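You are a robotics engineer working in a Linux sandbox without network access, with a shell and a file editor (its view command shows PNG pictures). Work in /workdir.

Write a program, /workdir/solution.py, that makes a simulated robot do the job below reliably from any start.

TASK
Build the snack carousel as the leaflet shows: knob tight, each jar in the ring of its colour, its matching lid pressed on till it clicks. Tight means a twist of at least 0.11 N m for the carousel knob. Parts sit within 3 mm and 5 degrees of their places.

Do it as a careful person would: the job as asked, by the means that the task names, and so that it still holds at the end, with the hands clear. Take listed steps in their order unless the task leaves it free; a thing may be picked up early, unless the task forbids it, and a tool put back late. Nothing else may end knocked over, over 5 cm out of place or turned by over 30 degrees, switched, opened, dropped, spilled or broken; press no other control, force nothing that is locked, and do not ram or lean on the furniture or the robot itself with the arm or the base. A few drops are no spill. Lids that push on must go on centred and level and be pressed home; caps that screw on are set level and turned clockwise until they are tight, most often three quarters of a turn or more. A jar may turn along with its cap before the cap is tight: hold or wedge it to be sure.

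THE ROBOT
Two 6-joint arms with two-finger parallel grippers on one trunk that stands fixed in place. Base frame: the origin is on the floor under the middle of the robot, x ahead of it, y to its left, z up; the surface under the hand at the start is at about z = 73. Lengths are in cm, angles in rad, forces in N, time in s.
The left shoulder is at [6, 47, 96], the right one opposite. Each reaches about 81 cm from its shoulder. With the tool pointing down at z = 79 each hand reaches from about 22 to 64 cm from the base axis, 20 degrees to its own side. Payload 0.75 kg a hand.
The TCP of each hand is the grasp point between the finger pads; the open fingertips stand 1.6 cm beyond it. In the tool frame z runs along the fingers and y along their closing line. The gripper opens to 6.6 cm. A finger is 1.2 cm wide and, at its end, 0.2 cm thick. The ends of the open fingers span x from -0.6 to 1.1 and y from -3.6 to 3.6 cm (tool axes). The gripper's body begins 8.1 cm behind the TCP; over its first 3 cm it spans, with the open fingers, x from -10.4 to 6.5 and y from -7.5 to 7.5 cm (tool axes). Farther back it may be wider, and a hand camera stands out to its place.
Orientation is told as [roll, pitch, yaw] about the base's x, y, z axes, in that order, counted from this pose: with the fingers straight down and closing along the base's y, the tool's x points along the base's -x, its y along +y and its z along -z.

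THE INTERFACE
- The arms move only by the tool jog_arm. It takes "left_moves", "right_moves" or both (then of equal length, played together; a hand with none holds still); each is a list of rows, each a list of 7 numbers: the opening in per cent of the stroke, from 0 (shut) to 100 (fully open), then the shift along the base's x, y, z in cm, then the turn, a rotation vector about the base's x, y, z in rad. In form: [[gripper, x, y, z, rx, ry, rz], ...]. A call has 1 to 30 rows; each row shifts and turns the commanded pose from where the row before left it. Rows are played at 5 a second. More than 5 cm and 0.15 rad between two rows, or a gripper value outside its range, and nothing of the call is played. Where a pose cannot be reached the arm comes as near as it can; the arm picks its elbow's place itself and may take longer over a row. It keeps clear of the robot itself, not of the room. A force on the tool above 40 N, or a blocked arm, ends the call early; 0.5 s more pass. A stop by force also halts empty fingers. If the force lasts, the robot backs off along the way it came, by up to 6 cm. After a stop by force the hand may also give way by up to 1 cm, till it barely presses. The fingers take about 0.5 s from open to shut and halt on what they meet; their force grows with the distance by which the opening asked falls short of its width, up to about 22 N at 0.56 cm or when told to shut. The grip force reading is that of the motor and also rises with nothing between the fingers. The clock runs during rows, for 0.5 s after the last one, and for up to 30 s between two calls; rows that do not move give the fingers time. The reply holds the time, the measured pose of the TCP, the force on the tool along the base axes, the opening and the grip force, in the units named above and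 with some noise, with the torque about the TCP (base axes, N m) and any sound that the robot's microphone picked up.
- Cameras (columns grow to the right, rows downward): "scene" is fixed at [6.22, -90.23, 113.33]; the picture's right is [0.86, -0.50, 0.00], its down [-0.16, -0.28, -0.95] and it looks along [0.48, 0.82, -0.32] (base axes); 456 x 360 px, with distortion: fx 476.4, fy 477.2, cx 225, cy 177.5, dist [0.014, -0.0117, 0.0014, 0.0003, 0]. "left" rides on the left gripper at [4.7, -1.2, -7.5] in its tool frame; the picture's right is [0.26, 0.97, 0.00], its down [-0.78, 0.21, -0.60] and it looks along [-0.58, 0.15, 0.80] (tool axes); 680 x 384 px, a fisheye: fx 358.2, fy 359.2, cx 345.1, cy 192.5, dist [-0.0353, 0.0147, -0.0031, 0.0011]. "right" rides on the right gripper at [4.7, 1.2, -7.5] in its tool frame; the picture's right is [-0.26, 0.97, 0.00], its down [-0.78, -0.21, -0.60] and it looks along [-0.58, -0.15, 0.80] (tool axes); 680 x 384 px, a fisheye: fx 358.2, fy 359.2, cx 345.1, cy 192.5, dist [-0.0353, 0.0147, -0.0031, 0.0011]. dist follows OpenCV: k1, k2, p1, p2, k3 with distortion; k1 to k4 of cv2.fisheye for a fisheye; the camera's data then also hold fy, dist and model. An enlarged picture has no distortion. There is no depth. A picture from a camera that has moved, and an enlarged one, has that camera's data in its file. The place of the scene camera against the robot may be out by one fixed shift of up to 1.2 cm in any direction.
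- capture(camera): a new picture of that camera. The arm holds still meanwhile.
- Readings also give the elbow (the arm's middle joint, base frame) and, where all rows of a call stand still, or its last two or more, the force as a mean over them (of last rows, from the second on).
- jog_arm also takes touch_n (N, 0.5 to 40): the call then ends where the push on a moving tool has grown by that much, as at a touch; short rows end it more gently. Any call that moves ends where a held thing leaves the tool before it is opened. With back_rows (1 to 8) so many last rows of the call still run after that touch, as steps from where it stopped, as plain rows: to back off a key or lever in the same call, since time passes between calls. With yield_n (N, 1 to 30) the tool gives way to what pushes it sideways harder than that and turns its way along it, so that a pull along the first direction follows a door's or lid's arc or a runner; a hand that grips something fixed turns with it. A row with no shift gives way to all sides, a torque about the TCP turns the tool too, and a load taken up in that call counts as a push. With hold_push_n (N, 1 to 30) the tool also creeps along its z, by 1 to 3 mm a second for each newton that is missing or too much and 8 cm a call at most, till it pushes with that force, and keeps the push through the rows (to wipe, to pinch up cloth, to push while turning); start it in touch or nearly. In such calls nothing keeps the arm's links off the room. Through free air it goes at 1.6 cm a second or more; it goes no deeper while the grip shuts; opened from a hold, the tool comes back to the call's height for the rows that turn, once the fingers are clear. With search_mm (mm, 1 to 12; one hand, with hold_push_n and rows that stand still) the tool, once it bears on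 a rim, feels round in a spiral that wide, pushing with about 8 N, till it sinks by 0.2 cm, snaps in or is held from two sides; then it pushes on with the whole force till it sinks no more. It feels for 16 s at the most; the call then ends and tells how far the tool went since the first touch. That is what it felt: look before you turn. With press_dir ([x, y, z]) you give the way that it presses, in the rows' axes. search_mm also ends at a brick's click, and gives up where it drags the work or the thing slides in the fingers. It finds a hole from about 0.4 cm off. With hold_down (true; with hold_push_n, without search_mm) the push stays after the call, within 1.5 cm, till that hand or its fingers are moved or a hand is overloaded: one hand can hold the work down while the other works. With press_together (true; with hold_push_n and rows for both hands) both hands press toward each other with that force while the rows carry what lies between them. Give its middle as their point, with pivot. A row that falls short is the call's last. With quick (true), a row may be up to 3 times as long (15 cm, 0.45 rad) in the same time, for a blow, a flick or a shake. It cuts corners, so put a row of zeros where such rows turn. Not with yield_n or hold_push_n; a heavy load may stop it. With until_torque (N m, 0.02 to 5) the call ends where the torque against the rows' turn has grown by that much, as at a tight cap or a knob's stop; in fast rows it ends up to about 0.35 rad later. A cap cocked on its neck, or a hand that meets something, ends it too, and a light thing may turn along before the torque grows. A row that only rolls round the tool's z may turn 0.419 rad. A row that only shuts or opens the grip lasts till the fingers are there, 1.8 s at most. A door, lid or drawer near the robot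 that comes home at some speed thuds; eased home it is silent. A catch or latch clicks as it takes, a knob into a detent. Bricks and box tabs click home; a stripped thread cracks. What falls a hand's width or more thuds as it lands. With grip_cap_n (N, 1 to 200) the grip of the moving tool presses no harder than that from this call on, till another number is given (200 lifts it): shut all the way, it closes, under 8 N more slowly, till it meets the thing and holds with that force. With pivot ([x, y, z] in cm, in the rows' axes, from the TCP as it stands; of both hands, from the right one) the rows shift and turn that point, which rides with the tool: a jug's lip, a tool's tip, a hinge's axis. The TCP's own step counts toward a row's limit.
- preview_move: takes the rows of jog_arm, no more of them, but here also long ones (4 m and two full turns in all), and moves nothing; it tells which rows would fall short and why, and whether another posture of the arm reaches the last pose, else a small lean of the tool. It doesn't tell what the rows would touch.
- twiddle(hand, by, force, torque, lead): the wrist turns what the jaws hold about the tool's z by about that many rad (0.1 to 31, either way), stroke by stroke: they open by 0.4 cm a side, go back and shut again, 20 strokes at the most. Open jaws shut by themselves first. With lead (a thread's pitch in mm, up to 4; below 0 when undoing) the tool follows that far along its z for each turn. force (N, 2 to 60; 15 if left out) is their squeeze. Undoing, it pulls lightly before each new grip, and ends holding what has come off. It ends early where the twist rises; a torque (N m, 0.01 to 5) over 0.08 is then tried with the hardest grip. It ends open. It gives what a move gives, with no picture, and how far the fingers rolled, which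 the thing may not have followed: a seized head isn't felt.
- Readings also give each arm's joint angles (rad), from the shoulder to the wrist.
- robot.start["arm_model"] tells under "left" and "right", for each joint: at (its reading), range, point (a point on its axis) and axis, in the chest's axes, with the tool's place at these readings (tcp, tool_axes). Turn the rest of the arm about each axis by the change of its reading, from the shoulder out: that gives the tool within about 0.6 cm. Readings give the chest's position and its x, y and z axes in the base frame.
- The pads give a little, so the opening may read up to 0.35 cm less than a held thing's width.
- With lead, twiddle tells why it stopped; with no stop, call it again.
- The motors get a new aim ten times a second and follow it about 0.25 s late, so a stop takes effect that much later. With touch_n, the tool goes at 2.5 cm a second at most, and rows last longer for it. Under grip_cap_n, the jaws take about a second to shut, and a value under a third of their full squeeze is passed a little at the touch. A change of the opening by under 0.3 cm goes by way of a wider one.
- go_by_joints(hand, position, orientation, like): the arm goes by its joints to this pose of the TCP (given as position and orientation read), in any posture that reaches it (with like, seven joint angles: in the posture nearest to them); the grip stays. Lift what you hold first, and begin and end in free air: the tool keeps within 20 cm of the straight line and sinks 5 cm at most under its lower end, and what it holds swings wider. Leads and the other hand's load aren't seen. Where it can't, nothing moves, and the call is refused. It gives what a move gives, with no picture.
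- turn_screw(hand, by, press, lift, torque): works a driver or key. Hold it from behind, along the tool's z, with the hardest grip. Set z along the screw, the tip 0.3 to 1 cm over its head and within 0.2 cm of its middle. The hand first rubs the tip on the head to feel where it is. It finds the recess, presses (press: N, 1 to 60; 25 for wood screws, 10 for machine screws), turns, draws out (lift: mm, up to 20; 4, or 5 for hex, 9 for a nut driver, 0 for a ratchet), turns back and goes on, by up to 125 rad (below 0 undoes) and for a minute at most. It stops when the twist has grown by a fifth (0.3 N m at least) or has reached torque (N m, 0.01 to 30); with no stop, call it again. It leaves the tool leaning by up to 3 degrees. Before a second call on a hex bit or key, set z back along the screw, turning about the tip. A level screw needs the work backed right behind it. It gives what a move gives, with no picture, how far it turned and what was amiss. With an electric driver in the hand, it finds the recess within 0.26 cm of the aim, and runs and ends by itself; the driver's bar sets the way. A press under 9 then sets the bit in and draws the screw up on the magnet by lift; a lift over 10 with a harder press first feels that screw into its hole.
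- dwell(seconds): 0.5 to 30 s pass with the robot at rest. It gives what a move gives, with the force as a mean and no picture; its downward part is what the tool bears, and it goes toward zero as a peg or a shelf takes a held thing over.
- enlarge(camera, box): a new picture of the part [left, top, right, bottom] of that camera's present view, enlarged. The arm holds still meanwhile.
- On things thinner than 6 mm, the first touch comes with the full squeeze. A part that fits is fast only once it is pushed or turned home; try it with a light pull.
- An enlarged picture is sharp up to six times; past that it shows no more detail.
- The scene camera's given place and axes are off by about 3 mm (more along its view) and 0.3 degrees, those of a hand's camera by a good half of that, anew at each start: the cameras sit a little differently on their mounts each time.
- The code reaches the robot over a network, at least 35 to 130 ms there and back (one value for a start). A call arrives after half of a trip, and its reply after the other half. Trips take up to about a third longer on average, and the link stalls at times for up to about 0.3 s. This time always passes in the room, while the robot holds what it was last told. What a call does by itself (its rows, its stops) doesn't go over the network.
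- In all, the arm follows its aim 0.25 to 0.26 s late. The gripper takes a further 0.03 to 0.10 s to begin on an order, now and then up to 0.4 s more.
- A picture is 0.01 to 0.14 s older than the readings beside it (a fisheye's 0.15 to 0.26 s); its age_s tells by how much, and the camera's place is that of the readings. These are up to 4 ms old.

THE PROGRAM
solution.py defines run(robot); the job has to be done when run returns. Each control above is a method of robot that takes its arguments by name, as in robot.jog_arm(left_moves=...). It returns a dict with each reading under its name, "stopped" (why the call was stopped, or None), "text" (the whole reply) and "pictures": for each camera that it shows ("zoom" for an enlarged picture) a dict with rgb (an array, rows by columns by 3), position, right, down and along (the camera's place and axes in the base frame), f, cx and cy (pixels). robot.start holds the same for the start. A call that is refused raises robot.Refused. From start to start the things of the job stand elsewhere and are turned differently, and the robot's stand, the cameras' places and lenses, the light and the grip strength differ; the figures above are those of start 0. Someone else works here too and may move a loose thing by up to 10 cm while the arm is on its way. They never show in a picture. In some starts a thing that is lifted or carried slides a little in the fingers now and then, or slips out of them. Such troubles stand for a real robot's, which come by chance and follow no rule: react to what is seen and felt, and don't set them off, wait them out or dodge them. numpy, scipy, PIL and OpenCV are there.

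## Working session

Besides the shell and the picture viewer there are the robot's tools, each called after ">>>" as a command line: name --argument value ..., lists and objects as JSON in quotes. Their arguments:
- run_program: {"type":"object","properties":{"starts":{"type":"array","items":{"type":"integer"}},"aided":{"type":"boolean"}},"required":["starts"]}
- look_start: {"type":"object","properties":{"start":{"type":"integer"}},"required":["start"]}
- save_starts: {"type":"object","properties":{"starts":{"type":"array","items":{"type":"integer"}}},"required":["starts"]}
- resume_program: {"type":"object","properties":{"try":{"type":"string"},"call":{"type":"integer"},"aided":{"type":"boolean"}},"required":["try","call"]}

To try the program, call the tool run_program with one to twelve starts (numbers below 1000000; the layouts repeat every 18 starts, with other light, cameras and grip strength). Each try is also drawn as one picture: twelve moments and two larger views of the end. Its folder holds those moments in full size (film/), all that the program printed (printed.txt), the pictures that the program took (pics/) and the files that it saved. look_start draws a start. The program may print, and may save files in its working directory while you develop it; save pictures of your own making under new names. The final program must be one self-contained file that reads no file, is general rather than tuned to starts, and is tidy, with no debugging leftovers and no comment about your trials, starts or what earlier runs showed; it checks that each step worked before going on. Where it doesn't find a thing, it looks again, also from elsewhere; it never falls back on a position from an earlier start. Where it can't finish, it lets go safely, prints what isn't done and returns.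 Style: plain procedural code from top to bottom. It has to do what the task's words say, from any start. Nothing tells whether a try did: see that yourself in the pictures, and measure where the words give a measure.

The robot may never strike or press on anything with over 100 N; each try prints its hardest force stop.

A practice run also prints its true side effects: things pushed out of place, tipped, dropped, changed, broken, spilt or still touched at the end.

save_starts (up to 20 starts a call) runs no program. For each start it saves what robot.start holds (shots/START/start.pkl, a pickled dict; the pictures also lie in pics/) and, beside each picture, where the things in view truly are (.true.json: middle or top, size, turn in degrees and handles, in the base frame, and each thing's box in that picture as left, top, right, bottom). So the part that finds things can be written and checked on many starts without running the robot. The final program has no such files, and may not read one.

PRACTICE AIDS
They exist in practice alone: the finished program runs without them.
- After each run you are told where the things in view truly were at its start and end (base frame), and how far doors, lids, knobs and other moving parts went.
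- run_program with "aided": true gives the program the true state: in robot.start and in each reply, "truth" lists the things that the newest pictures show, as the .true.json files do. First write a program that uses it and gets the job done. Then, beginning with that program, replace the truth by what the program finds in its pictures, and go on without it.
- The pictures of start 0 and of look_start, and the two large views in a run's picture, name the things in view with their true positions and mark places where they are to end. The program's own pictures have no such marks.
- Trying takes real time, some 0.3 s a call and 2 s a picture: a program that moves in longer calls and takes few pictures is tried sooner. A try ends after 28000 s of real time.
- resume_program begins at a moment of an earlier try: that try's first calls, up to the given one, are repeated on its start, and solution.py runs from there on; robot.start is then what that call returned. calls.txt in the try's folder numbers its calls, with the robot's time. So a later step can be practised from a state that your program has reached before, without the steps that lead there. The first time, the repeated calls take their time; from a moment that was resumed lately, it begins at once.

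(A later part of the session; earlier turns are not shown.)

>>> run_program --starts '[2,5]' --aided true

```text
start 2: the program ran to its end; ended at 1790 s after 1054 calls; force stops 0; side effects: carousel green jar is still touched; picture: runs/020_start2/film.png
truly, at the start (base frame, cm): carousel base middle [42.0, 5.0, 81.0], turned -90.0 degrees; bearing ring middle [22.8, 27.3, 74.3], turned -67.0 degrees; carousel turntable middle [43.0, 29.5, 75.8], turned -65.0 degrees; carousel column middle [26.1, 14.4, 76.9], turned 32.0 degrees; red snack jar middle [51.9, -19.4, 77.4], turned 164.0 degrees; yellow snack jar middle [42.0, -13.6, 77.4], turned -112.0 degrees; green snack jar middle [51.0, -11.5, 77.4], turned -92.0 degrees; blue snack jar middle [53.4, -29.2, 77.4], turned -7.0 degrees; purple snack jar middle [35.4, -31.9, 77.4], turned 98.0 degrees; carousel knob middle [25.6, 34.1, 75.5], turned 73.0 degrees; red jar lid middle [33.9, -11.9, 75.2], turned 94.0 degrees; yellow jar lid middle [37.5, -22.2, 75.2], turned -19.0 degrees; green jar lid middle [25.8, -31.8, 75.2], turned 53.0 degrees; blue jar lid middle [22.6, -22.4, 75.2], turned 68.0 degrees; purple jar lid middle [25.2, 4.6, 75.2], turned -107.0 degrees; carousel board middle [38.5, 5.0, 73.4], turned -90.0 degrees
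truly, at the end (base frame, cm): carousel base middle [43.1, 4.8, 81.0], turned -140.0 degrees; bearing ring middle [22.9, 27.2, 74.3], turned -67.0 degrees; carousel turntable middle [43.1, 4.8, 77.8], turned 128.0 degrees; carousel column middle [43.1, 4.8, 82.7], turned -17.0 degrees; red snack jar middle [52.0, -19.5, 77.4], turned 164.0 degrees; yellow snack jar middle [42.1, -13.7, 77.4], turned -112.0 degrees; green snack jar middle [24.1, -43.7, 100.5], turned -133.0 degrees; blue snack jar middle [53.5, -29.3, 77.4], turned -7.0 degrees; purple snack jar middle [35.5, -32.0, 77.4], turned 98.0 degrees; carousel knob middle [43.1, 4.8, 88.4], turned -138.0 degrees; red jar lid middle [34.0, -12.0, 75.2], turned 94.0 degrees; yellow jar lid middle [37.6, -22.3, 75.2], turned -19.0 degrees; green jar lid middle [25.9, -31.9, 75.2], turned 53.0 degrees; blue jar lid middle [22.7, -22.5, 75.2], turned 68.0 degrees; purple jar lid middle [25.3, 4.5, 75.2], turned -107.0 degrees
05 right 50.0
  look 1007 r bo reja yeja grja | miss ['column']
  look 1009 r bo reja yeja grja | miss ['column']
Setback: the carousel is not where it was.
> fit_one @1009 
> fit_held @1009 right
> bring_over @1009 right 50.0
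  look 1011 r bo reja yeja grja | miss ['column']
  look 1013 r bo reja yeja grja | miss ['column']
Setback: the carousel is not where it was.
> fit_one @1013 
> fit_held @1013 right
> bring_over @1013 right 50.0
  look 1015 r bo reja yeja grja | miss ['column']
  look 1017 r bo reja yeja grja | miss ['column']
Setback: the carousel is not where it was.
> fit_one @1017 
> fit_held @1017 right
> bring_over @1017 right 50.0
  look 1019 r bo reja yeja grja | miss ['column']
  look 1021 r bo reja yeja grja | miss ['column']
Setback: the carousel is not where it was.
> fit_one @1021 
> fit_held @1021 right
> bring_over @1021 right 50.0
  look 1023 r bo reja yeja grja | miss ['column']
  look 1025 r bo reja yeja grja | miss ['column']
Setback: the carousel is not where it was.
> fit_one @1025 
> fit_held @1025 right
> bring_over @1025 right 50.0
  look 1027 r bo reja yeja grja | miss ['column']
  look 1029 r bo reja yeja grja | miss ['column']
Setback: the carousel is not where it was.
> fit_one @1029 
> fit_held @1029 right
> bring_over @1029 right 50.0
  look 1031 r bo reja yeja grja | miss ['column']
  look 1033 r bo reja yeja grja | miss ['column']
Setback: the carousel is not where it was.
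> fit_one @1033 
> fit_held @1033 right
> bring_over @1033 right 50.0
  look 1035 r bo reja yeja grja | miss ['column']
  look 1037 r bo reja yeja grja | miss ['column']
Setback: the carousel is not where it was.
> fit_one @1037 
> fit_held @1037 right
> bring_over @1037 right 50.0
  look 1039 r bo reja yeja grja | miss ['column']
  look 1041 r bo reja yeja grja | miss ['column']
Setback: the carousel is not where it was.
> fit_one @1041 
> fit_held @1041 right
> bring_over @1041 right 50.0
  look 1043 r bo reja yeja grja | miss ['column']
  look 1045 r bo reja yeja grja | miss ['column']
Setback: the carousel is not where it was.
> fit_one @1045 
> fit_held @1045 right
> bring_over @1045 right 50.0
  look 1047 r bo reja yeja grja | miss ['column']
  look 1049 r bo reja yeja grja | miss ['column']
Setback: the carousel is not where it was.
> fit_one @1049 
> fit_held @1049 right
> bring_over @1049 right 50.0
  look 1051 r bo reja yeja grja | miss ['column']
  look 1053 r bo reja yeja grja | miss ['column']
Setback: the carousel is not where it was.

start 5: the program ran to its end; ended at 1276 s after 673 calls; force stops 0; side effects: none; picture: runs/020_start5/film.png
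truly, at the start (base frame, cm): carousel base middle [47.0, 0.0, 81.0], turned -90.0 degrees; bearing ring middle [26.3, 34.7, 74.3], turned -1.0 degrees; carousel turntable middle [47.0, 28.6, 75.8], turned -176.0 degrees; carousel column middle [32.2, 40.3, 76.0], turned -91.0 degrees; red snack jar middle [56.0, -25.2, 77.4], turned -120.0 degrees; yellow snack jar middle [29.3, -8.1, 77.4], turned 43.0 degrees; green snack jar middle [56.0, -16.5, 77.4], turned -92.0 degrees; blue snack jar middle [41.1, -25.1, 77.4], turned -161.0 degrees; purple snack jar middle [73.2, -25.6, 76.5], turned -154.0 degrees; carousel knob middle [25.3, 5.1, 74.6], turned 52.0 degrees; red jar lid middle [29.8, -32.7, 75.2], turned 14.0 degrees; yellow jar lid middle [25.8, -19.7, 75.1], turned 106.0 degrees; green jar lid middle [55.4, -40.3, 74.8], turned 87.0 degrees; blue jar lid middle [46.7, -35.7, 75.2], turned -117.0 degrees; purple jar lid middle [44.7, -16.5, 75.2], turned 18.0 degrees; carousel board middle [43.5, 0.0, 73.4], turned -90.0 degrees
truly, at the end (base frame, cm): carousel base middle [49.6, 0.4, 81.0], turned -117.0 degrees; carousel turntable middle [49.6, 0.4, 78.6], turned -83.0 degrees; carousel column middle [49.7, 0.4, 83.6], turned -11.0 degrees; red snack jar middle [42.7, -0.4, 80.8], turned -91.0 degrees; yellow snack jar middle [48.4, -6.4, 80.9], turned 64.0 degrees; green snack jar middle [55.7, -2.9, 80.7], turned 23.0 degrees; blue snack jar middle [54.7, 5.2, 80.5], turned 73.0 degrees; purple snack jar middle [46.7, 6.8, 80.5], turned 113.0 degrees; carousel knob middle [49.6, 0.4, 88.4], turned 175.0 degrees; red jar lid middle [42.8, -0.3, 84.7], turned 103.0 degrees; yellow jar lid middle [48.5, -6.3, 84.8], turned -25.0 degrees;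 green jar lid middle [55.8, -2.8, 84.5], turned -68.0 degrees; blue jar lid middle [54.8, 5.4, 84.3], turned 166.0 degrees; purple jar lid middle [46.7, 6.9, 84.4], turned -126.0 degrees
blja | miss []
< ease_down misfit [0.08 0.08 0.78] lag -0.14  err [-0.05 -0.01  0.01] tilt 2
< press_on misfit [ 0.48 -0.27  0.99] lag -0.48 snap err [-0.04 -0.21 -0.12] tilt 1
> check_seated @569 right green lid
  look 570 r bo tu grli blli puli reja yeja blja puja | miss []
< check_seated misfit [ 0.02 -0.03  0.28] lag 0.12 snap err [-0.08 -0.1   0.03] tilt 2
> fit_one @570 
> turn_turntable @570 right 148.0
  look 572 r bo tu grja | miss []
> view_carousel @575 right
  look 578 r bo tu grli blli puli reja yeja grja puja co kn | miss []
  look 580 r bo tu | miss []
> view_carousel @583 right
  look 586 r bo tu grli blli reja yeja grja puja co kn | miss []
  look 588 r bo tu | miss []
> view_carousel @590 right
  look 593 r bo tu grli blli puli reja yeja grja blja puja co kn | miss []
  look 595 r bo tu | miss []
> view_carousel @599 right
  look 602 r bo tu grli blli puli reja yeja blja co kn | miss []
> take @602 right red lid [-40.  15.]
  look 604 r bo reli | miss []
  look 606 r reli | miss []
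> fit_held @610 right
> bring_over @610 right 50.0
  look 612 r bo tu reli blli yeja grja | miss []
  look 614 r bo tu reli blli puli yeja grja | miss []
< bring_over misfit [0.04 1.39 0.24] lag -0.01 snap err [-0.02 -0.3   0.  ] tilt 2
> press_on @616 right 50.0
> ease_down @616 right 50.0 9.0
  look 629 r bo tu reli blli puli yeja | miss []
< ease_down misfit [0.07 0.17 1.07] lag -0.02  err [-0.08 -0.04 -0.05] tilt 3
< press_on misfit [ 0.34 -0.24  1.2 ] lag -0.42 snap err [-0.13 -0.18 -0.14] tilt 2
> check_seated @637 right red lid
  look 638 r bo tu reli blli puli yeja grja blja | miss []
< check_seated misfit [ 0.01 -0.02  0.31] lag 0.04 snap err [-0.09 -0.08  0.02] tilt 2
> fit_one @638 
> take @638 right yellow lid [170.  15.]
  look 640 r bo yeli | miss []
  look 642 r bo yeli | miss []
> fit_held @648 right
> bring_over @648 right 40.0
  look 651 r bo tu reli yeli grli puli puja | miss []
  look 653 r bo tu reli yeli grli puli | miss []
< bring_over misfit [0.07 1.52 0.12] lag -0.02 snap err [-0.01 -0.12  0.01] tilt 3
> press_on @657 right 40.0
> ease_down @657 right 40.0 9.0
  look 662 r bo tu reli yeli grli | miss []
< ease_down misfit [0.08 0.16 0.18] lag 0.04  err [-0.03  0.01 -0.04] tilt 2
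< press_on misfit [ 0.29 -0.41  0.31] lag -0.51 snap err [-0.07 -0.15 -0.09] tilt 0
> check_seated @671 right yellow lid
  look 672 r bo tu reli yeli grli puli puja | miss []
< check_seated misfit [ 0.04 -0.05  0.25] lag 0.02 snap err [-0.07  0.02  0.  ] tilt 2
```

```bash
cd /workdir; grep -v "^  look" runs/020_start5/printed.txt | cut -c1-110 | awk '!/^> (bring_over|ease_down|fit_held|fit_one|check_seated|view_carousel|press_on)/' | head -95; head -40 runs/020_start2/printed.txt | cut -c1-110
```

```text
> take @21 left bearing [140.  25.]
Setback: the bearing is not where it should be.
> take @30 left bearing [150.  25.]
< bring_over misfit [ 0.04 12.98  0.28] lag -0.01  err [-0.07  0.12  0.03] tilt 1
> slide_down @46 left -50.0
< ease_down misfit [0.16 9.9  1.72] lag 0.16  err [-0.1   0.11  0.05] tilt 2
< slide_down misfit [0.21 0.05 0.33] lag -0.05  err [-0.18  0.1  -0.1 ] tilt 1
< check_seated misfit [ 0.08 -0.04  2.25] lag -0.00  err [-0.06  0.06  0.01] tilt 4
> take @66 left turntable [-70.  25.]
< bring_over misfit [ 0.11 11.74  0.25] lag -0.02  err [-0.01  0.14  0.09] tilt 0
> slide_down @82 left -50.0
< ease_down misfit [0.08 8.79 3.1 ] lag -0.04  err [ 0.02 -0.01  0.04] tilt 5
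< slide_down misfit [0.05 0.11 0.39] lag 0.01  err [ 0.01 -0.04  0.06] tilt 1
< check_seated misfit [0.04 0.05 1.86] lag 0.04  err [-0.03  0.04 -0.01] tilt 2
> take @99 left column [-100.   25.]
< bring_over misfit [0.15 7.86 0.25] lag -0.01  err [-0.11  0.02  0.12] tilt 1
> slide_down @114 left -50.0
< ease_down misfit [0.1  4.83 0.19] lag -0.13  err [-0.07  0.09  0.09] tilt 1
< slide_down misfit [0.09 0.08 0.15] lag -0.02  err [-0.01  0.08  0.04] tilt 1
< check_seated misfit [0.02 0.02 0.23] lag 0.06  err [ 0.    0.01 -0.02] tilt 1
> take @129 left knob [-160.   20.]
< bring_over misfit [0.04 1.84 0.18] lag 0.01  err [-0.23 -0.    0.14] tilt 1
< ease_down misfit [0.21 0.93 0.56] lag 0.18  err [-0.2   0.01  0.23] tilt 0
> tighten @152 left knob
Setback: the left arm does not reach there.
> tighten @237 left knob
< check_seated misfit [0.03 0.05 0.35] lag 0.02  err [0.02 0.04 0.05] tilt 0
> take @295 right green jar [40. 10.]
< bring_over misfit [0.32 1.7  0.63] lag 0.03  err [ 0.09 -0.18  0.07] tilt 1
< ease_down misfit [0.08 0.25 2.37] lag -0.00  err [ 0.12 -0.1   0.05] tilt 1
< check_seated misfit [0.04 0.05 0.49] lag 0.02  err [ 0.11 -0.06  0.1 ] tilt 2
> turn_turntable @323 right 109.0
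> take @340 right red jar [20. 15.]
< bring_over misfit [0.05 1.48 0.29] lag -0.00  err [-0.01 -0.3  -0.01] tilt 2
< ease_down misfit [0.08 0.15 2.28] lag 0.12  err [ 0.05 -0.14  0.15] tilt 2
< check_seated misfit [0.02 0.02 0.27] lag -0.01  err [ 0.04 -0.1   0.05] tilt 2
> take @363 right yellow jar [60. 15.]
< bring_over misfit [0.02 1.28 0.06] lag -0.02  err [ 0.16 -0.22  0.08] tilt 2
< ease_down misfit [0.14 0.14 0.48] lag 0.12  err [0.04 0.02 0.12] tilt 2
< check_seated misfit [0.05 0.06 0.4 ] lag -0.03  err [ 0.08 -0.    0.14] tilt 2
> turn_turntable @386 right 147.0
> take @412 right blue jar [30. 10.]
< bring_over misfit [0.13 1.24 0.27] lag 0.03  err [ 0.02 -0.24  0.13] tilt 2
< ease_down misfit [0.06 0.13 0.68] lag 0.06  err [ 0.   -0.09  0.16] tilt 2
< check_seated misfit [0.01 0.03 0.26] lag 0.04  err [ 0.09 -0.07  0.08] tilt 2
> take @436 right purple jar [20. 40.]
< bring_over misfit [0.15 1.34 0.24] lag -0.00  err [ 0.21 -0.22 -0.  ] tilt 3
< ease_down misfit [0.02 0.14 0.29] lag 0.12  err [0.13 0.04 0.07] tilt 3
< check_seated misfit [0.02 0.04 0.41] lag 0.07  err [0.1  0.1  0.05] tilt 2
> take @465 right purple lid [40. 15.]
< bring_over misfit [0.08 1.28 0.19] lag 0.01  err [ 0.11 -0.03 -0.08] tilt 2
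< ease_down misfit [ 0.04 -0.07  1.2 ] lag -0.28  err [ 0.08  0.07 -0.09] tilt 2
< press_on misfit [ 0.28 -0.3   0.98] lag -0.51 snap err [ 0.11 -0.07 -0.12] tilt 1
< check_seated misfit [ 0.01 -0.03  0.16] lag 0.06 snap err [ 0.04 -0.02  0.02] tilt 2
> take @494 right blue lid [-20.  15.]
< bring_over misfit [0.08 1.25 0.19] lag 0.03 snap err [ 0.04 -0.19 -0.  ] tilt 2
< ease_down misfit [ 0.08 -0.05  0.8 ] lag -0.28  err [-0.04 -0.08 -0.07] tilt 2
< press_on misfit [ 0.27 -0.34  0.78] lag -0.56 snap err [-0.02 -0.17 -0.16] tilt 1
< check_seated misfit [ 0.01 -0.03  0.25] lag 0.10 snap err [-0.12 -0.02  0.01] tilt 2
> turn_turntable @526 right 74.0
> take @544 right green lid [-10.  15.]
< bring_over misfit [0.05 1.26 0.13] lag 0.02 snap err [-0.03 -0.27 -0.04] tilt 2
< ease_down misfit [0.08 0.08 0.78] lag -0.14  err [-0.05 -0.01  0.01] tilt 2
< press_on misfit [ 0.48 -0.27  0.99] lag -0.48 snap err [-0.04 -0.21 -0.12] tilt 1
< check_seated misfit [ 0.02 -0.03  0.28] lag 0.12 snap err [-0.08 -0.1   0.03] tilt 2
> turn_turntable @570 right 148.0
> take @602 right red lid [-40.  15.]
< bring_over misfit [0.04 1.39 0.24] lag -0.01 snap err [-0.02 -0.3   0.  ] tilt 2
< ease_down misfit [0.07 0.17 1.07] lag -0.02  err [-0.08 -0.04 -0.05] tilt 3
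< press_on misfit [ 0.34 -0.24  1.2 ] lag -0.42 snap err [-0.13 -0.18 -0.14] tilt 2
< check_seated misfit [ 0.01 -0.02  0.31] lag 0.04 snap err [-0.09 -0.08  0.02] tilt 2
> take @638 right yellow lid [170.  15.]
< bring_over misfit [0.07 1.52 0.12] lag -0.02 snap err [-0.01 -0.12  0.01] tilt 3
< ease_down misfit [0.08 0.16 0.18] lag 0.04  err [-0.03  0.01 -0.04] tilt 2
< press_on misfit [ 0.29 -0.41  0.31] lag -0.51 snap err [-0.07 -0.15 -0.09] tilt 0
< check_seated misfit [ 0.04 -0.05  0.25] lag 0.02 snap err [-0.07  0.02  0.  ] tilt 2
  look 3 r bo | miss []
  look 5 r bo ba puli grli reli yeli puja grja yeja be | miss []
  look 7 r bo blja reja | miss []
  look 9 r bo ba reja grja blja | miss []
  look 11 r ba reja yeja grja blja | miss []
  look 13 r reli grli blja | miss []
  look 15 l bo | miss []
  look 17 l bo reli puli be tu kn co | miss []
  look 19 l bo ba tu grja tu | miss []
  look 21 l bo ba tu puli reja yeja grja co kn | miss []
> fit_one @21 
Setback: no hand can take the bearing.
> fit_one @21 
Setback: no hand can take the bearing.
> fit_one @21 
Setback: no hand can take the bearing.
> fit_one @21 
Setback: no hand can take the bearing.
> fit_one @21 
Setback: no hand can take the bearing.
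> fit_one @21 
Setback: no hand can take the bearing.
> fit_one @21 
Setback: no hand can take the bearing.
> fit_one @21 
> take @21 left turntable [30. 25.]
  look 23 l bo tu | miss []
  look 25 l bo tu | miss []
> fit_held @28 left
> bring_over @28 left -30.0
Setback: the turntable slipped out of the fingers.
> fit_one @29 
  look 32 l bo ba grja tu | miss []
> take @32 left turntable [30. 25.]
  look 34 l bo tu | miss []
  look 36 l bo tu | miss []
> fit_held @39 left
> bring_over @39 left -30.0
  look 41 l bo tu puja | miss []
  look 43 l bo tu puja | miss []
```

```bash
cd /workdir && ls src dev tools runs && wc -l src/*.py
```

```text
dev:
collect.py
e1.py
e2.py
e3.py
e4.py
e5.py
harness.py
moves.py
ramps.py

runs:
002_start0
004_start0
005_start0
005_start18
006_start0
006_start10
006_start13
007_start17
008_start0
008_start10
009_start0
009_start10
010_start19
010_start21
010_start23
010_start24
010_start26
010_start32
011_start18
011_start28
012_start18
013_start0
014_start0
015_start0
016_start0
017_start0
018_start0
019_start0
020_start2
020_start5

src:
01_head.py
02_geometry.py
03_filter.py
04_vision.py
04b_finding.py
05_motion.py
06_planning.py
07_skills.py

tools:
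__pycache__
build.py
cands.py
cases.py
colstat.py
data.py
dev.py
dims.py
dims2.py
ed.py
errfit.py
fake.py
kin.py
mont.py
ov.py
plan_test.py
rp.py
show.py
survey_test.py
truepose.py
vis.py
  103 src/01_head.py
   93 src/02_geometry.py
  126 src/03_filter.py
  275 src/04_vision.py
  195 src/04b_finding.py
  209 src/05_motion.py
  155 src/06_planning.py
  404 src/07_skills.py
 1560 total
```

```bash
cd /workdir && cat src/01_head.py src/02_geometry.py src/03_filter.py
```

```text
"""Builds the snack carousel: bearing ring, turntable, column, knob, five jars, five lids.

The hand cameras find each part by its colour and fit its outline. One Kalman filter keeps the
poses of the parts together with the errors of both arms, so that each picture also calibrates
the arm that took it. Lengths are in cm, angles in rad.
"""
import cv2
import numpy as np
from numpy.linalg import inv, norm
from scipy.spatial.transform import Rotation

DEGREE = np.pi / 180
AHEAD, LEFT, UP = np.eye(3)

# The arms.
JOINTS = [0, 1, 3, 4, 5, 6]
UPPER_ARM, FOREARM, HAND_LENGTH = np.array([5.955, 0, 30]), 30.0, 19.98
TOOL_IN_HAND = np.array([[0, 0, 1.0], [0, 1, 0], [-1, 0, 0]])
TOOL_DOWN = np.diag([-1.0, 1, -1])
WEIGHTS = np.array([6, 6.5, 3.5])                         # N, at the elbow, the wrist and the tool
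SOFTNESS = np.array([20, 3.3, 3.1, 14, 12, 20]) / 1000    # how far a joint gives for each N m
STICKING = np.array([5.2, 2.2, 2.2, 1.5, 2, 4]) / 1000    # how far friction holds it back
STICKING_UNDER_LOAD = np.array([0, 1.75, 1.9, 0, 0, 0]) / 1000
STROKE, FINGERTIP, PAD_MIDDLE = 6.6, 1.6, 0.3

# The place of work.
TABLE_HEIGHT = 73.0
BOARD = np.array([17.0, 38.0, 0.9])                       # half depth, half width, thickness
PLINTH_FRONT, PLINTH_TOP = 16.5, 84.0                     # what the arms stand on

# Paints: soft limits (none, full, full, none) of hue, saturation and brightness.
COLOURS = ["red", "yellow", "green", "blue", "purple"]    # the rings, counter-clockwise
PAINTS = {
    "red": ((-22, -12, 11, 17), (.25, .42, 2, 3), (.15, .3, 8, 9)),
    "yellow": ((31, 39, 58, 66), (.44, .54, 2, 3), (.2, .35, 8, 9)),
    "green": ((60, 80, 155, 175), (.12, .22, 2, 3), (.08, .16, 8, 9)),
    "blue": ((202, 212, 243, 255), (.09, .17, 2, 3), (.13, .22, 8, 9)),
    "purple": ((250, 262, 325, 342), (.12, .2, 2, 3), (.1, .2, 8, 9)),
    "brown": ((-10, 4, 26, 32), (.08, .17, .58, .7), (.1, .18, .56, .7)),
    "gold": ((24, 31, 50, 60), (.48, .58, 2, 3), (.1, .2, 8, 9)),
    "white": ((-99, -98, 458, 459), (-2, -1, .17, .26), (.62, .76, 8, 9)),
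    "wood": ((20, 29, 45, 56), (.2, .3, .5, .6), (.3, .45, 8, 9)),
}
YELLOW_IN_GLARE = ((42, 47, 62, 70), (.2, .28, 2, 3), (.6, .75, 8, 9))
WOOD_RGB = np.array([217, 181.5, 130]) / 255

# Each part is a stack of upright drums: x, y, outer radius, inner radius, bottom, top, paint,
# and the edges that show (t top rim, b bottom rim, s sides, h rim of the hole, f its floor).
RING_PLACES = [(7 * np.cos(a), 7 * np.sin(a)) for a in np.arange(5) * 72 * DEGREE]
SHAPES = {
    "base": [(0, 0, 8.5, 0, 0.1, 0.8, "brown", "tb"), (0, 0, 4.5, 0, 0.8, 1.6, "brown", ""),
             (0, 0, 0.5, 0, 1.9, 12.65, None, "s"), (0, 0, 0.39, 0, 12.65, 14.15, None, "s")],
    "bearing": [(0, 0, 2.4, 0.58, 0.8, 0.87, "white", "th"), (0, 0, 2.4, 0.58, 0.05, 0.8, None, "bs")],
    "turntable": [(0, 0, 10.4, 0, 0.05, 0.42, None, "tb"), (0, 0, 1.38, 0.58, 0.42, 3.87, None, "tsh")]
    + [(x, y, 3.07, 2.79, 0.42, 1.3, colour, "tbshf") for (x, y), colour in zip(RING_PLACES, COLOURS)],
    "column": [(0, 0, 1.18, 0.58, 0.05, 5.92, "gold", "tbsh")],
    "knob": [(0, 0, 1.15, 0, 0.05, 1.75, "gold", "bs"), (0, 0, 1.62, 0, 1.75, 2.5, "gold", "tbs"),
             (0, 0, 1.28, 0, 2.5, 3.05, "gold", "t")],
    "jar": [(0, 0, 2.7, 2.6, 0.1, 2.55, "own", "tbs"), (0, 0, 2.7, 2.5, 5.5, 5.9, "own", "tb"),
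            (0, 0, 2.3, 0, 0.1, 6.4, None, ""), (0, 0, 2.6, 2.6, 0, 7.0, None, "")],
    "lid": [(0, 0, 2.9, 0, 0.05, 1.17, "own", "tbs"), (0, 0, 0.89, 0, 1.3, 2.55, "own", "ts")],
}
LEAST_WORTH = {"base": .3, "turntable": .25, "bearing": .35, "column": .3, "knob": .3, "jar": .25, "lid": .4}

# Where each part is pinched: how high on its axis, how far behind the fingertips, and its width there.
GRIPS = {"bearing": (0.65, 0.3, 4.8), "turntable": (2.7, 1.0, 2.76), "column": (4.4, 1.0, 2.36),
         "knob": (2.15, 0.8, 3.2), "jar": (4.6, 1.2, 5.4), "lid": (2.0, 0.35, 1.78)}
AZIMUTHS, LEANS = np.arange(-180, 180, 10) * DEGREE, np.arange(0, 71, 5) * DEGREE
STAND_OFF, HOVER = 6.0, 1.6

# How high each part sits on its carrier, and how far above that it first meets it.
SEATS = {"bearing": (1.9, 12.3), "turntable": (2.8, 11.4), "column": (6.7, 7.5), "knob": (12.85, 1.35),
         "jar": (0.42, 0.9), "lid": (6.05, 0.95)}
SPINDLE_SHOULDER, THREAD_START, PITCH = 12.65, 13.6, 0.125
TIGHT = 0.17                                              # N m over what turning the loose knob takes

# Poses from which the right hand overlooks the table (x, y, z, azimuth, lean); the left mirrors them.
LOOKOUTS = [(24, -25, 103, 5, -8), (27, -9, 102, 25, -8), (25, -44, 102, 5, -5),
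            (45, -28, 100, 0, 0), (43, -46, 100, 20, 15), (42, -14, 101, -10, 20),
            (33, 2, 100, -50, 0), (28, -42, 98, 65, -5), (50, -48, 97, 55, 10)]
PARKED = 2

STEPS = [["bearing"], ["turntable"], ["column"], ["knob"],
         [f"{colour} jar" for colour in COLOURS], [f"{colour} lid" for colour in COLOURS]]
TRIES = 7

# The filter's numbers for one arm, and how little is known of them at first.
OFFSETS, SHIFT, MOUNT, PLAY = slice(0, 6), slice(6, 9), slice(9, 15), slice(15, 21)
ARM_DOUBT = np.r_[np.array([.9, .7, .7, 2.5, 2.5, 2.5]) * DEGREE, [.9] * 3, [.16] * 3, [.004] * 3, [.0007] * 6]
ARM_DRIFT = np.r_[np.array([.01, .02, .02, .05, .05, .05]) * DEGREE, [.01] * 3, [0] * 12]


class Record:
    """A plain bundle of named values."""

    def __init__(self, **values):
        self.__dict__.update(values)


class Setback(Exception):
    """A step did not work out as planned."""


# ---------------------------------------------------------------- geometry
# A pose is a 4 x 4 matrix. All helpers also take stacks of poses.

def unit(v):
    return v / (np.linalg.norm(v, axis=-1, keepdims=True) + 1e-12)


def turn(vector):
    vector = np.array(vector, float)
    return Rotation.from_rotvec(vector.reshape(-1, 3)).as_matrix().reshape(vector.shape + (3,))


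def turn_vector(axes):
    return Rotation.from_matrix(axes.reshape(-1, 3, 3)).as_rotvec().reshape(axes.shape[:-1])


def make_pose(place=(0, 0, 0), axes=np.eye(3)):
    place = np.asarray(place, float)
    pose = np.zeros(np.broadcast_shapes(place.shape[:-1], axes.shape[:-2]) + (4, 4))
    pose[..., :3, :3], pose[..., :3, 3], pose[..., 3, 3] = axes, place, 1
    return pose


def spun(angle):
    return make_pose(axes=turn(np.multiply.outer(angle, UP)))


def raised(height):
    return make_pose(np.multiply.outer(height, UP))


def nudge(pose, step):
    """Shifts the pose by step[:3] and turns it by step[3:] about its own origin."""
    return make_pose(pose[..., :3, 3] + step[..., :3], turn(step[..., 3:]) @ pose[..., :3, :3])


def step_between(first, second):
    """The step that nudges the first pose into the second."""
    axes = second[..., :3, :3] @ np.swapaxes(first[..., :3, :3], -1, -2)
    return np.concatenate([second[..., :3, 3] - first[..., :3, 3], turn_vector(axes)], -1)


def carry(pose, points):
    return points @ np.swapaxes(pose[..., :3, :3], -1, -2) + pose[..., None, :3, 3]


def tilt_of(pose):
    return np.arccos(np.clip(pose[..., 2, 2], -1, 1))


def heading(vector):
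    return np.arctan2(vector[..., 1], vector[..., 0])


def wrap(angle):
    return (angle + np.pi) % (2 * np.pi) - np.pi


def grid(*ranges):
    return np.stack(np.meshgrid(*ranges, indexing="ij"), -1).reshape(-1, len(ranges))


# -------------------------------------------------------------- kinematics

def links(arm, joints):
    """Elbow, wrist and tool pose at these joint angles."""
    q = np.moveaxis(np.asarray(joints), -1, 0)[..., None]
    waist = turn(arm.sign * q[0] * UP)
    elbow = arm.shoulder + waist @ turn(q[1] * LEFT) @ UPPER_ARM
    forearm = waist @ turn((q[1] + q[2] - np.pi / 2) * LEFT)
    wrist = elbow + FOREARM * forearm[..., 0]
    hand = forearm @ turn(arm.sign * q[3] * AHEAD) @ turn(q[4] * LEFT) @ turn(arm.sign * q[5] * AHEAD)
    return elbow, wrist, make_pose(wrist + HAND_LENGTH * hand[..., 0], hand @ TOOL_IN_HAND)


def joints_for(arm, pose):
    """Joint angles (elbow up, wrist bent down) for a tool pose; nan where it is out of reach."""
    wrist = pose[..., :3, 3] - HAND_LENGTH * pose[..., :3, 2] - arm.shoulder
    span, upper = np.linalg.norm(wrist, axis=-1), np.linalg.norm(UPPER_ARM)
    rise = np.arcsin(wrist[..., 2] / span)
    at_shoulder = np.arccos(np.clip((span ** 2 + upper ** 2 - FOREARM ** 2) / (2 * span * upper), -1, 1))
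    at_wrist = np.arccos(np.clip((span ** 2 + FOREARM ** 2 - upper ** 2) / (2 * span * FOREARM), -1, 1))
    shoulder = np.arctan2(UPPER_ARM[2], UPPER_ARM[0]) - rise - at_shoulder
    pitch = at_wrist - rise
    forearm = turn(np.multiply.outer(heading(wrist), UP)) @ turn(np.multiply.outer(pitch, LEFT))
    hand = np.swapaxes(forearm, -1, -2) @ pose[..., :3, :3] @ TOOL_IN_HAND.T
    joints = np.stack([arm.sign * heading(wrist), shoulder, pitch - shoulder + np.pi / 2,
                       arm.sign * np.arctan2(hand[..., 1, 0], -hand[..., 2, 0]),
                       np.arccos(np.clip(hand[..., 0, 0], -1, 1)),
                       arm.sign * np.arctan2(hand[..., 0, 1], hand[..., 0, 2])], -1)
    return np.where((span < upper + FOREARM)[..., None], joints, np.nan)


# -------------------------------------------------------------- the filter
# The state holds each arm's errors and each thing's pose on its carrier: the room (None), a
# hand or another thing. Functions of the state also take a stack of states.

def new_job(robot):
    job = Record(robot=robot, arms={}, things={}, heard="", leaflet_end=-28, at_work=None)
    size = 0
    for name, sign in (("left", -1), ("right", 1)):
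        model = robot.start["arm_model"][name]
        tool = reported_tool(robot.start, name)
        job.arms[name] = Record(
            name=name, kind="arm", sign=sign, slot=np.arange(size, size + len(ARM_DOUBT)),
            shoulder=np.add(model["point"][1], robot.start["chest position"]),
            limits=np.array(model["range"])[JOINTS], command=make_pose(tool[:3, 3] + 0.8 * UP, TOOL_DOWN),
            sense=np.zeros(6), grip=100, held=None, burden=0.0,
            camera=inv(tool) @ reported_camera(robot.start["pictures"][name]), balance=None)
        size += len(ARM_DOUBT)
    names = ["board", "base", "turntable"] + [f"{c} {kind}" for kind in ("lid", "jar") for c in COLOURS]
    for name in names + ["bearing", "column", "knob"]:
        colour, _, kind = name.rpartition(" ")
        shape = SHAPES.get(kind, [])
        job.things[name] = Record(
            name=name, kind=kind, colour=colour, slot=np.arange(size, size + 6), anchor=np.eye(4),
            carrier=None, known=False, resting=False, done=False, sightings=0, misses=0, worth=0, setbacks=0,
            drums=np.array([drum[:6] for drum in shape]), edges=[drum[7] for drum in shape],
            paints=[colour if drum[6] == "own" else drum[6] for drum in shape])
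        size += 6
    job.state, job.spread = np.zeros(size), np.zeros((size, size))
    take_readings(job, robot.start)
    for arm in job.arms.values():
        arm.aim = arm.joints
        forget(job, arm.slot, ARM_DOUBT)
    put(job, job.things["board"], None, make_pose([44, 0, TABLE_HEIGHT + BOARD[2]]), doubt_of(6, 0, 0, 0.08))
    job.things["board"].resting = True
    return job


def reported_tool(reply, name):
    axes = Rotation.from_euler("xyz", reply[name + "_orientation"]).as_matrix() @ TOOL_DOWN
    return make_pose(reply[name + "_position"], axes)


def reported_camera(shot):
    axes = np.transpose([shot["right"], shot["down"], shot["along"]])
    return make_pose(shot["position"], turn(turn_vector(axes)))


def take_readings(job, reply):
    for arm in job.arms.values():
        arm.joints = np.array(reply[arm.name + "_joint angles"])[JOINTS]
        arm.opening, arm.squeeze = reply[arm.name + "_opening"], reply[arm.name + "_gripper_force"]
        arm.load = np.r_[reply[arm.name + "_ft_force"], reply[arm.name + "_moment"]]


def pose_of(item, state):
    """Where a thing, or an arm's tool, truly is."""
    if item is None:
        return np.eye(4)
    own = state[..., item.slot]
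    if item.kind == "arm":
        return make_pose(own[..., SHIFT]) @ links(item, item.joints + own[..., OFFSETS] + own[..., PLAY])[2]
    return pose_of(item.carrier, state) @ nudge(item.anchor, own)


def mount_of(arm, state):
    return nudge(arm.camera, state[..., arm.slot[MOUNT]])


def camera_of(arm, state):
    return pose_of(arm, state) @ mount_of(arm, state)


def where(job, item):
    return pose_of(item, job.state)


def linearise(measure, state):
    values = measure(np.vstack([state, state + 1e-5 * np.eye(len(state))]))
    return values[0], (values[1:] - values[0]).T / 1e-5


def believe(job, measure, doubt):
    """Takes in that measure(state) is zero, to within doubt (deviations or a covariance)."""
    state = job.state
    for _ in range(3):
        value, slope = linearise(measure, state)
        noise = doubt if np.ndim(doubt) == 2 else np.diag(np.square(doubt) * np.ones(len(value)))
        gain = job.spread @ slope.T @ inv(slope @ job.spread @ slope.T + noise)
        state = job.state - gain @ (value + slope @ (job.state - state))
    keep = np.eye(len(state)) - gain @ slope
    job.state, job.spread = state, keep @ job.spread @ keep.T + gain @ noise @ gain.T


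def forget(job, slot, doubt):
    job.state[slot] = job.spread[slot] = job.spread[:, slot] = 0
    loosen(job, slot, doubt)


def loosen(job, slot, doubt):
    job.spread[slot, slot] += np.square(doubt)


def put(job, thing, carrier, pose, doubt):
    """Starts afresh with the thing at this pose on its carrier."""
    thing.carrier, thing.anchor, thing.known, thing.resting, thing.misses = carrier, pose, True, False, 0
    forget(job, thing.slot, doubt)


def hand_over(job, thing, carrier, doubt):
    """Gives the thing, where it is, to another carrier."""
    def on_carrier(state):
        return inv(pose_of(carrier, state)) @ pose_of(thing, state)

    anchor = on_carrier(job.state)
    change = np.eye(len(job.state))
    change[thing.slot] = linearise(lambda state: step_between(anchor, on_carrier(state)), job.state)[1]
    job.spread = change @ job.spread @ change.T
    job.state[thing.slot] = 0
    thing.carrier, thing.anchor, thing.resting = carrier, anchor, False
    loosen(job, thing.slot, doubt)


def doubt_of(place, tilt, height=None, yaw=None):
    return np.array([place, place, place if height is None else height, tilt, tilt, tilt if yaw is None else yaw])
```

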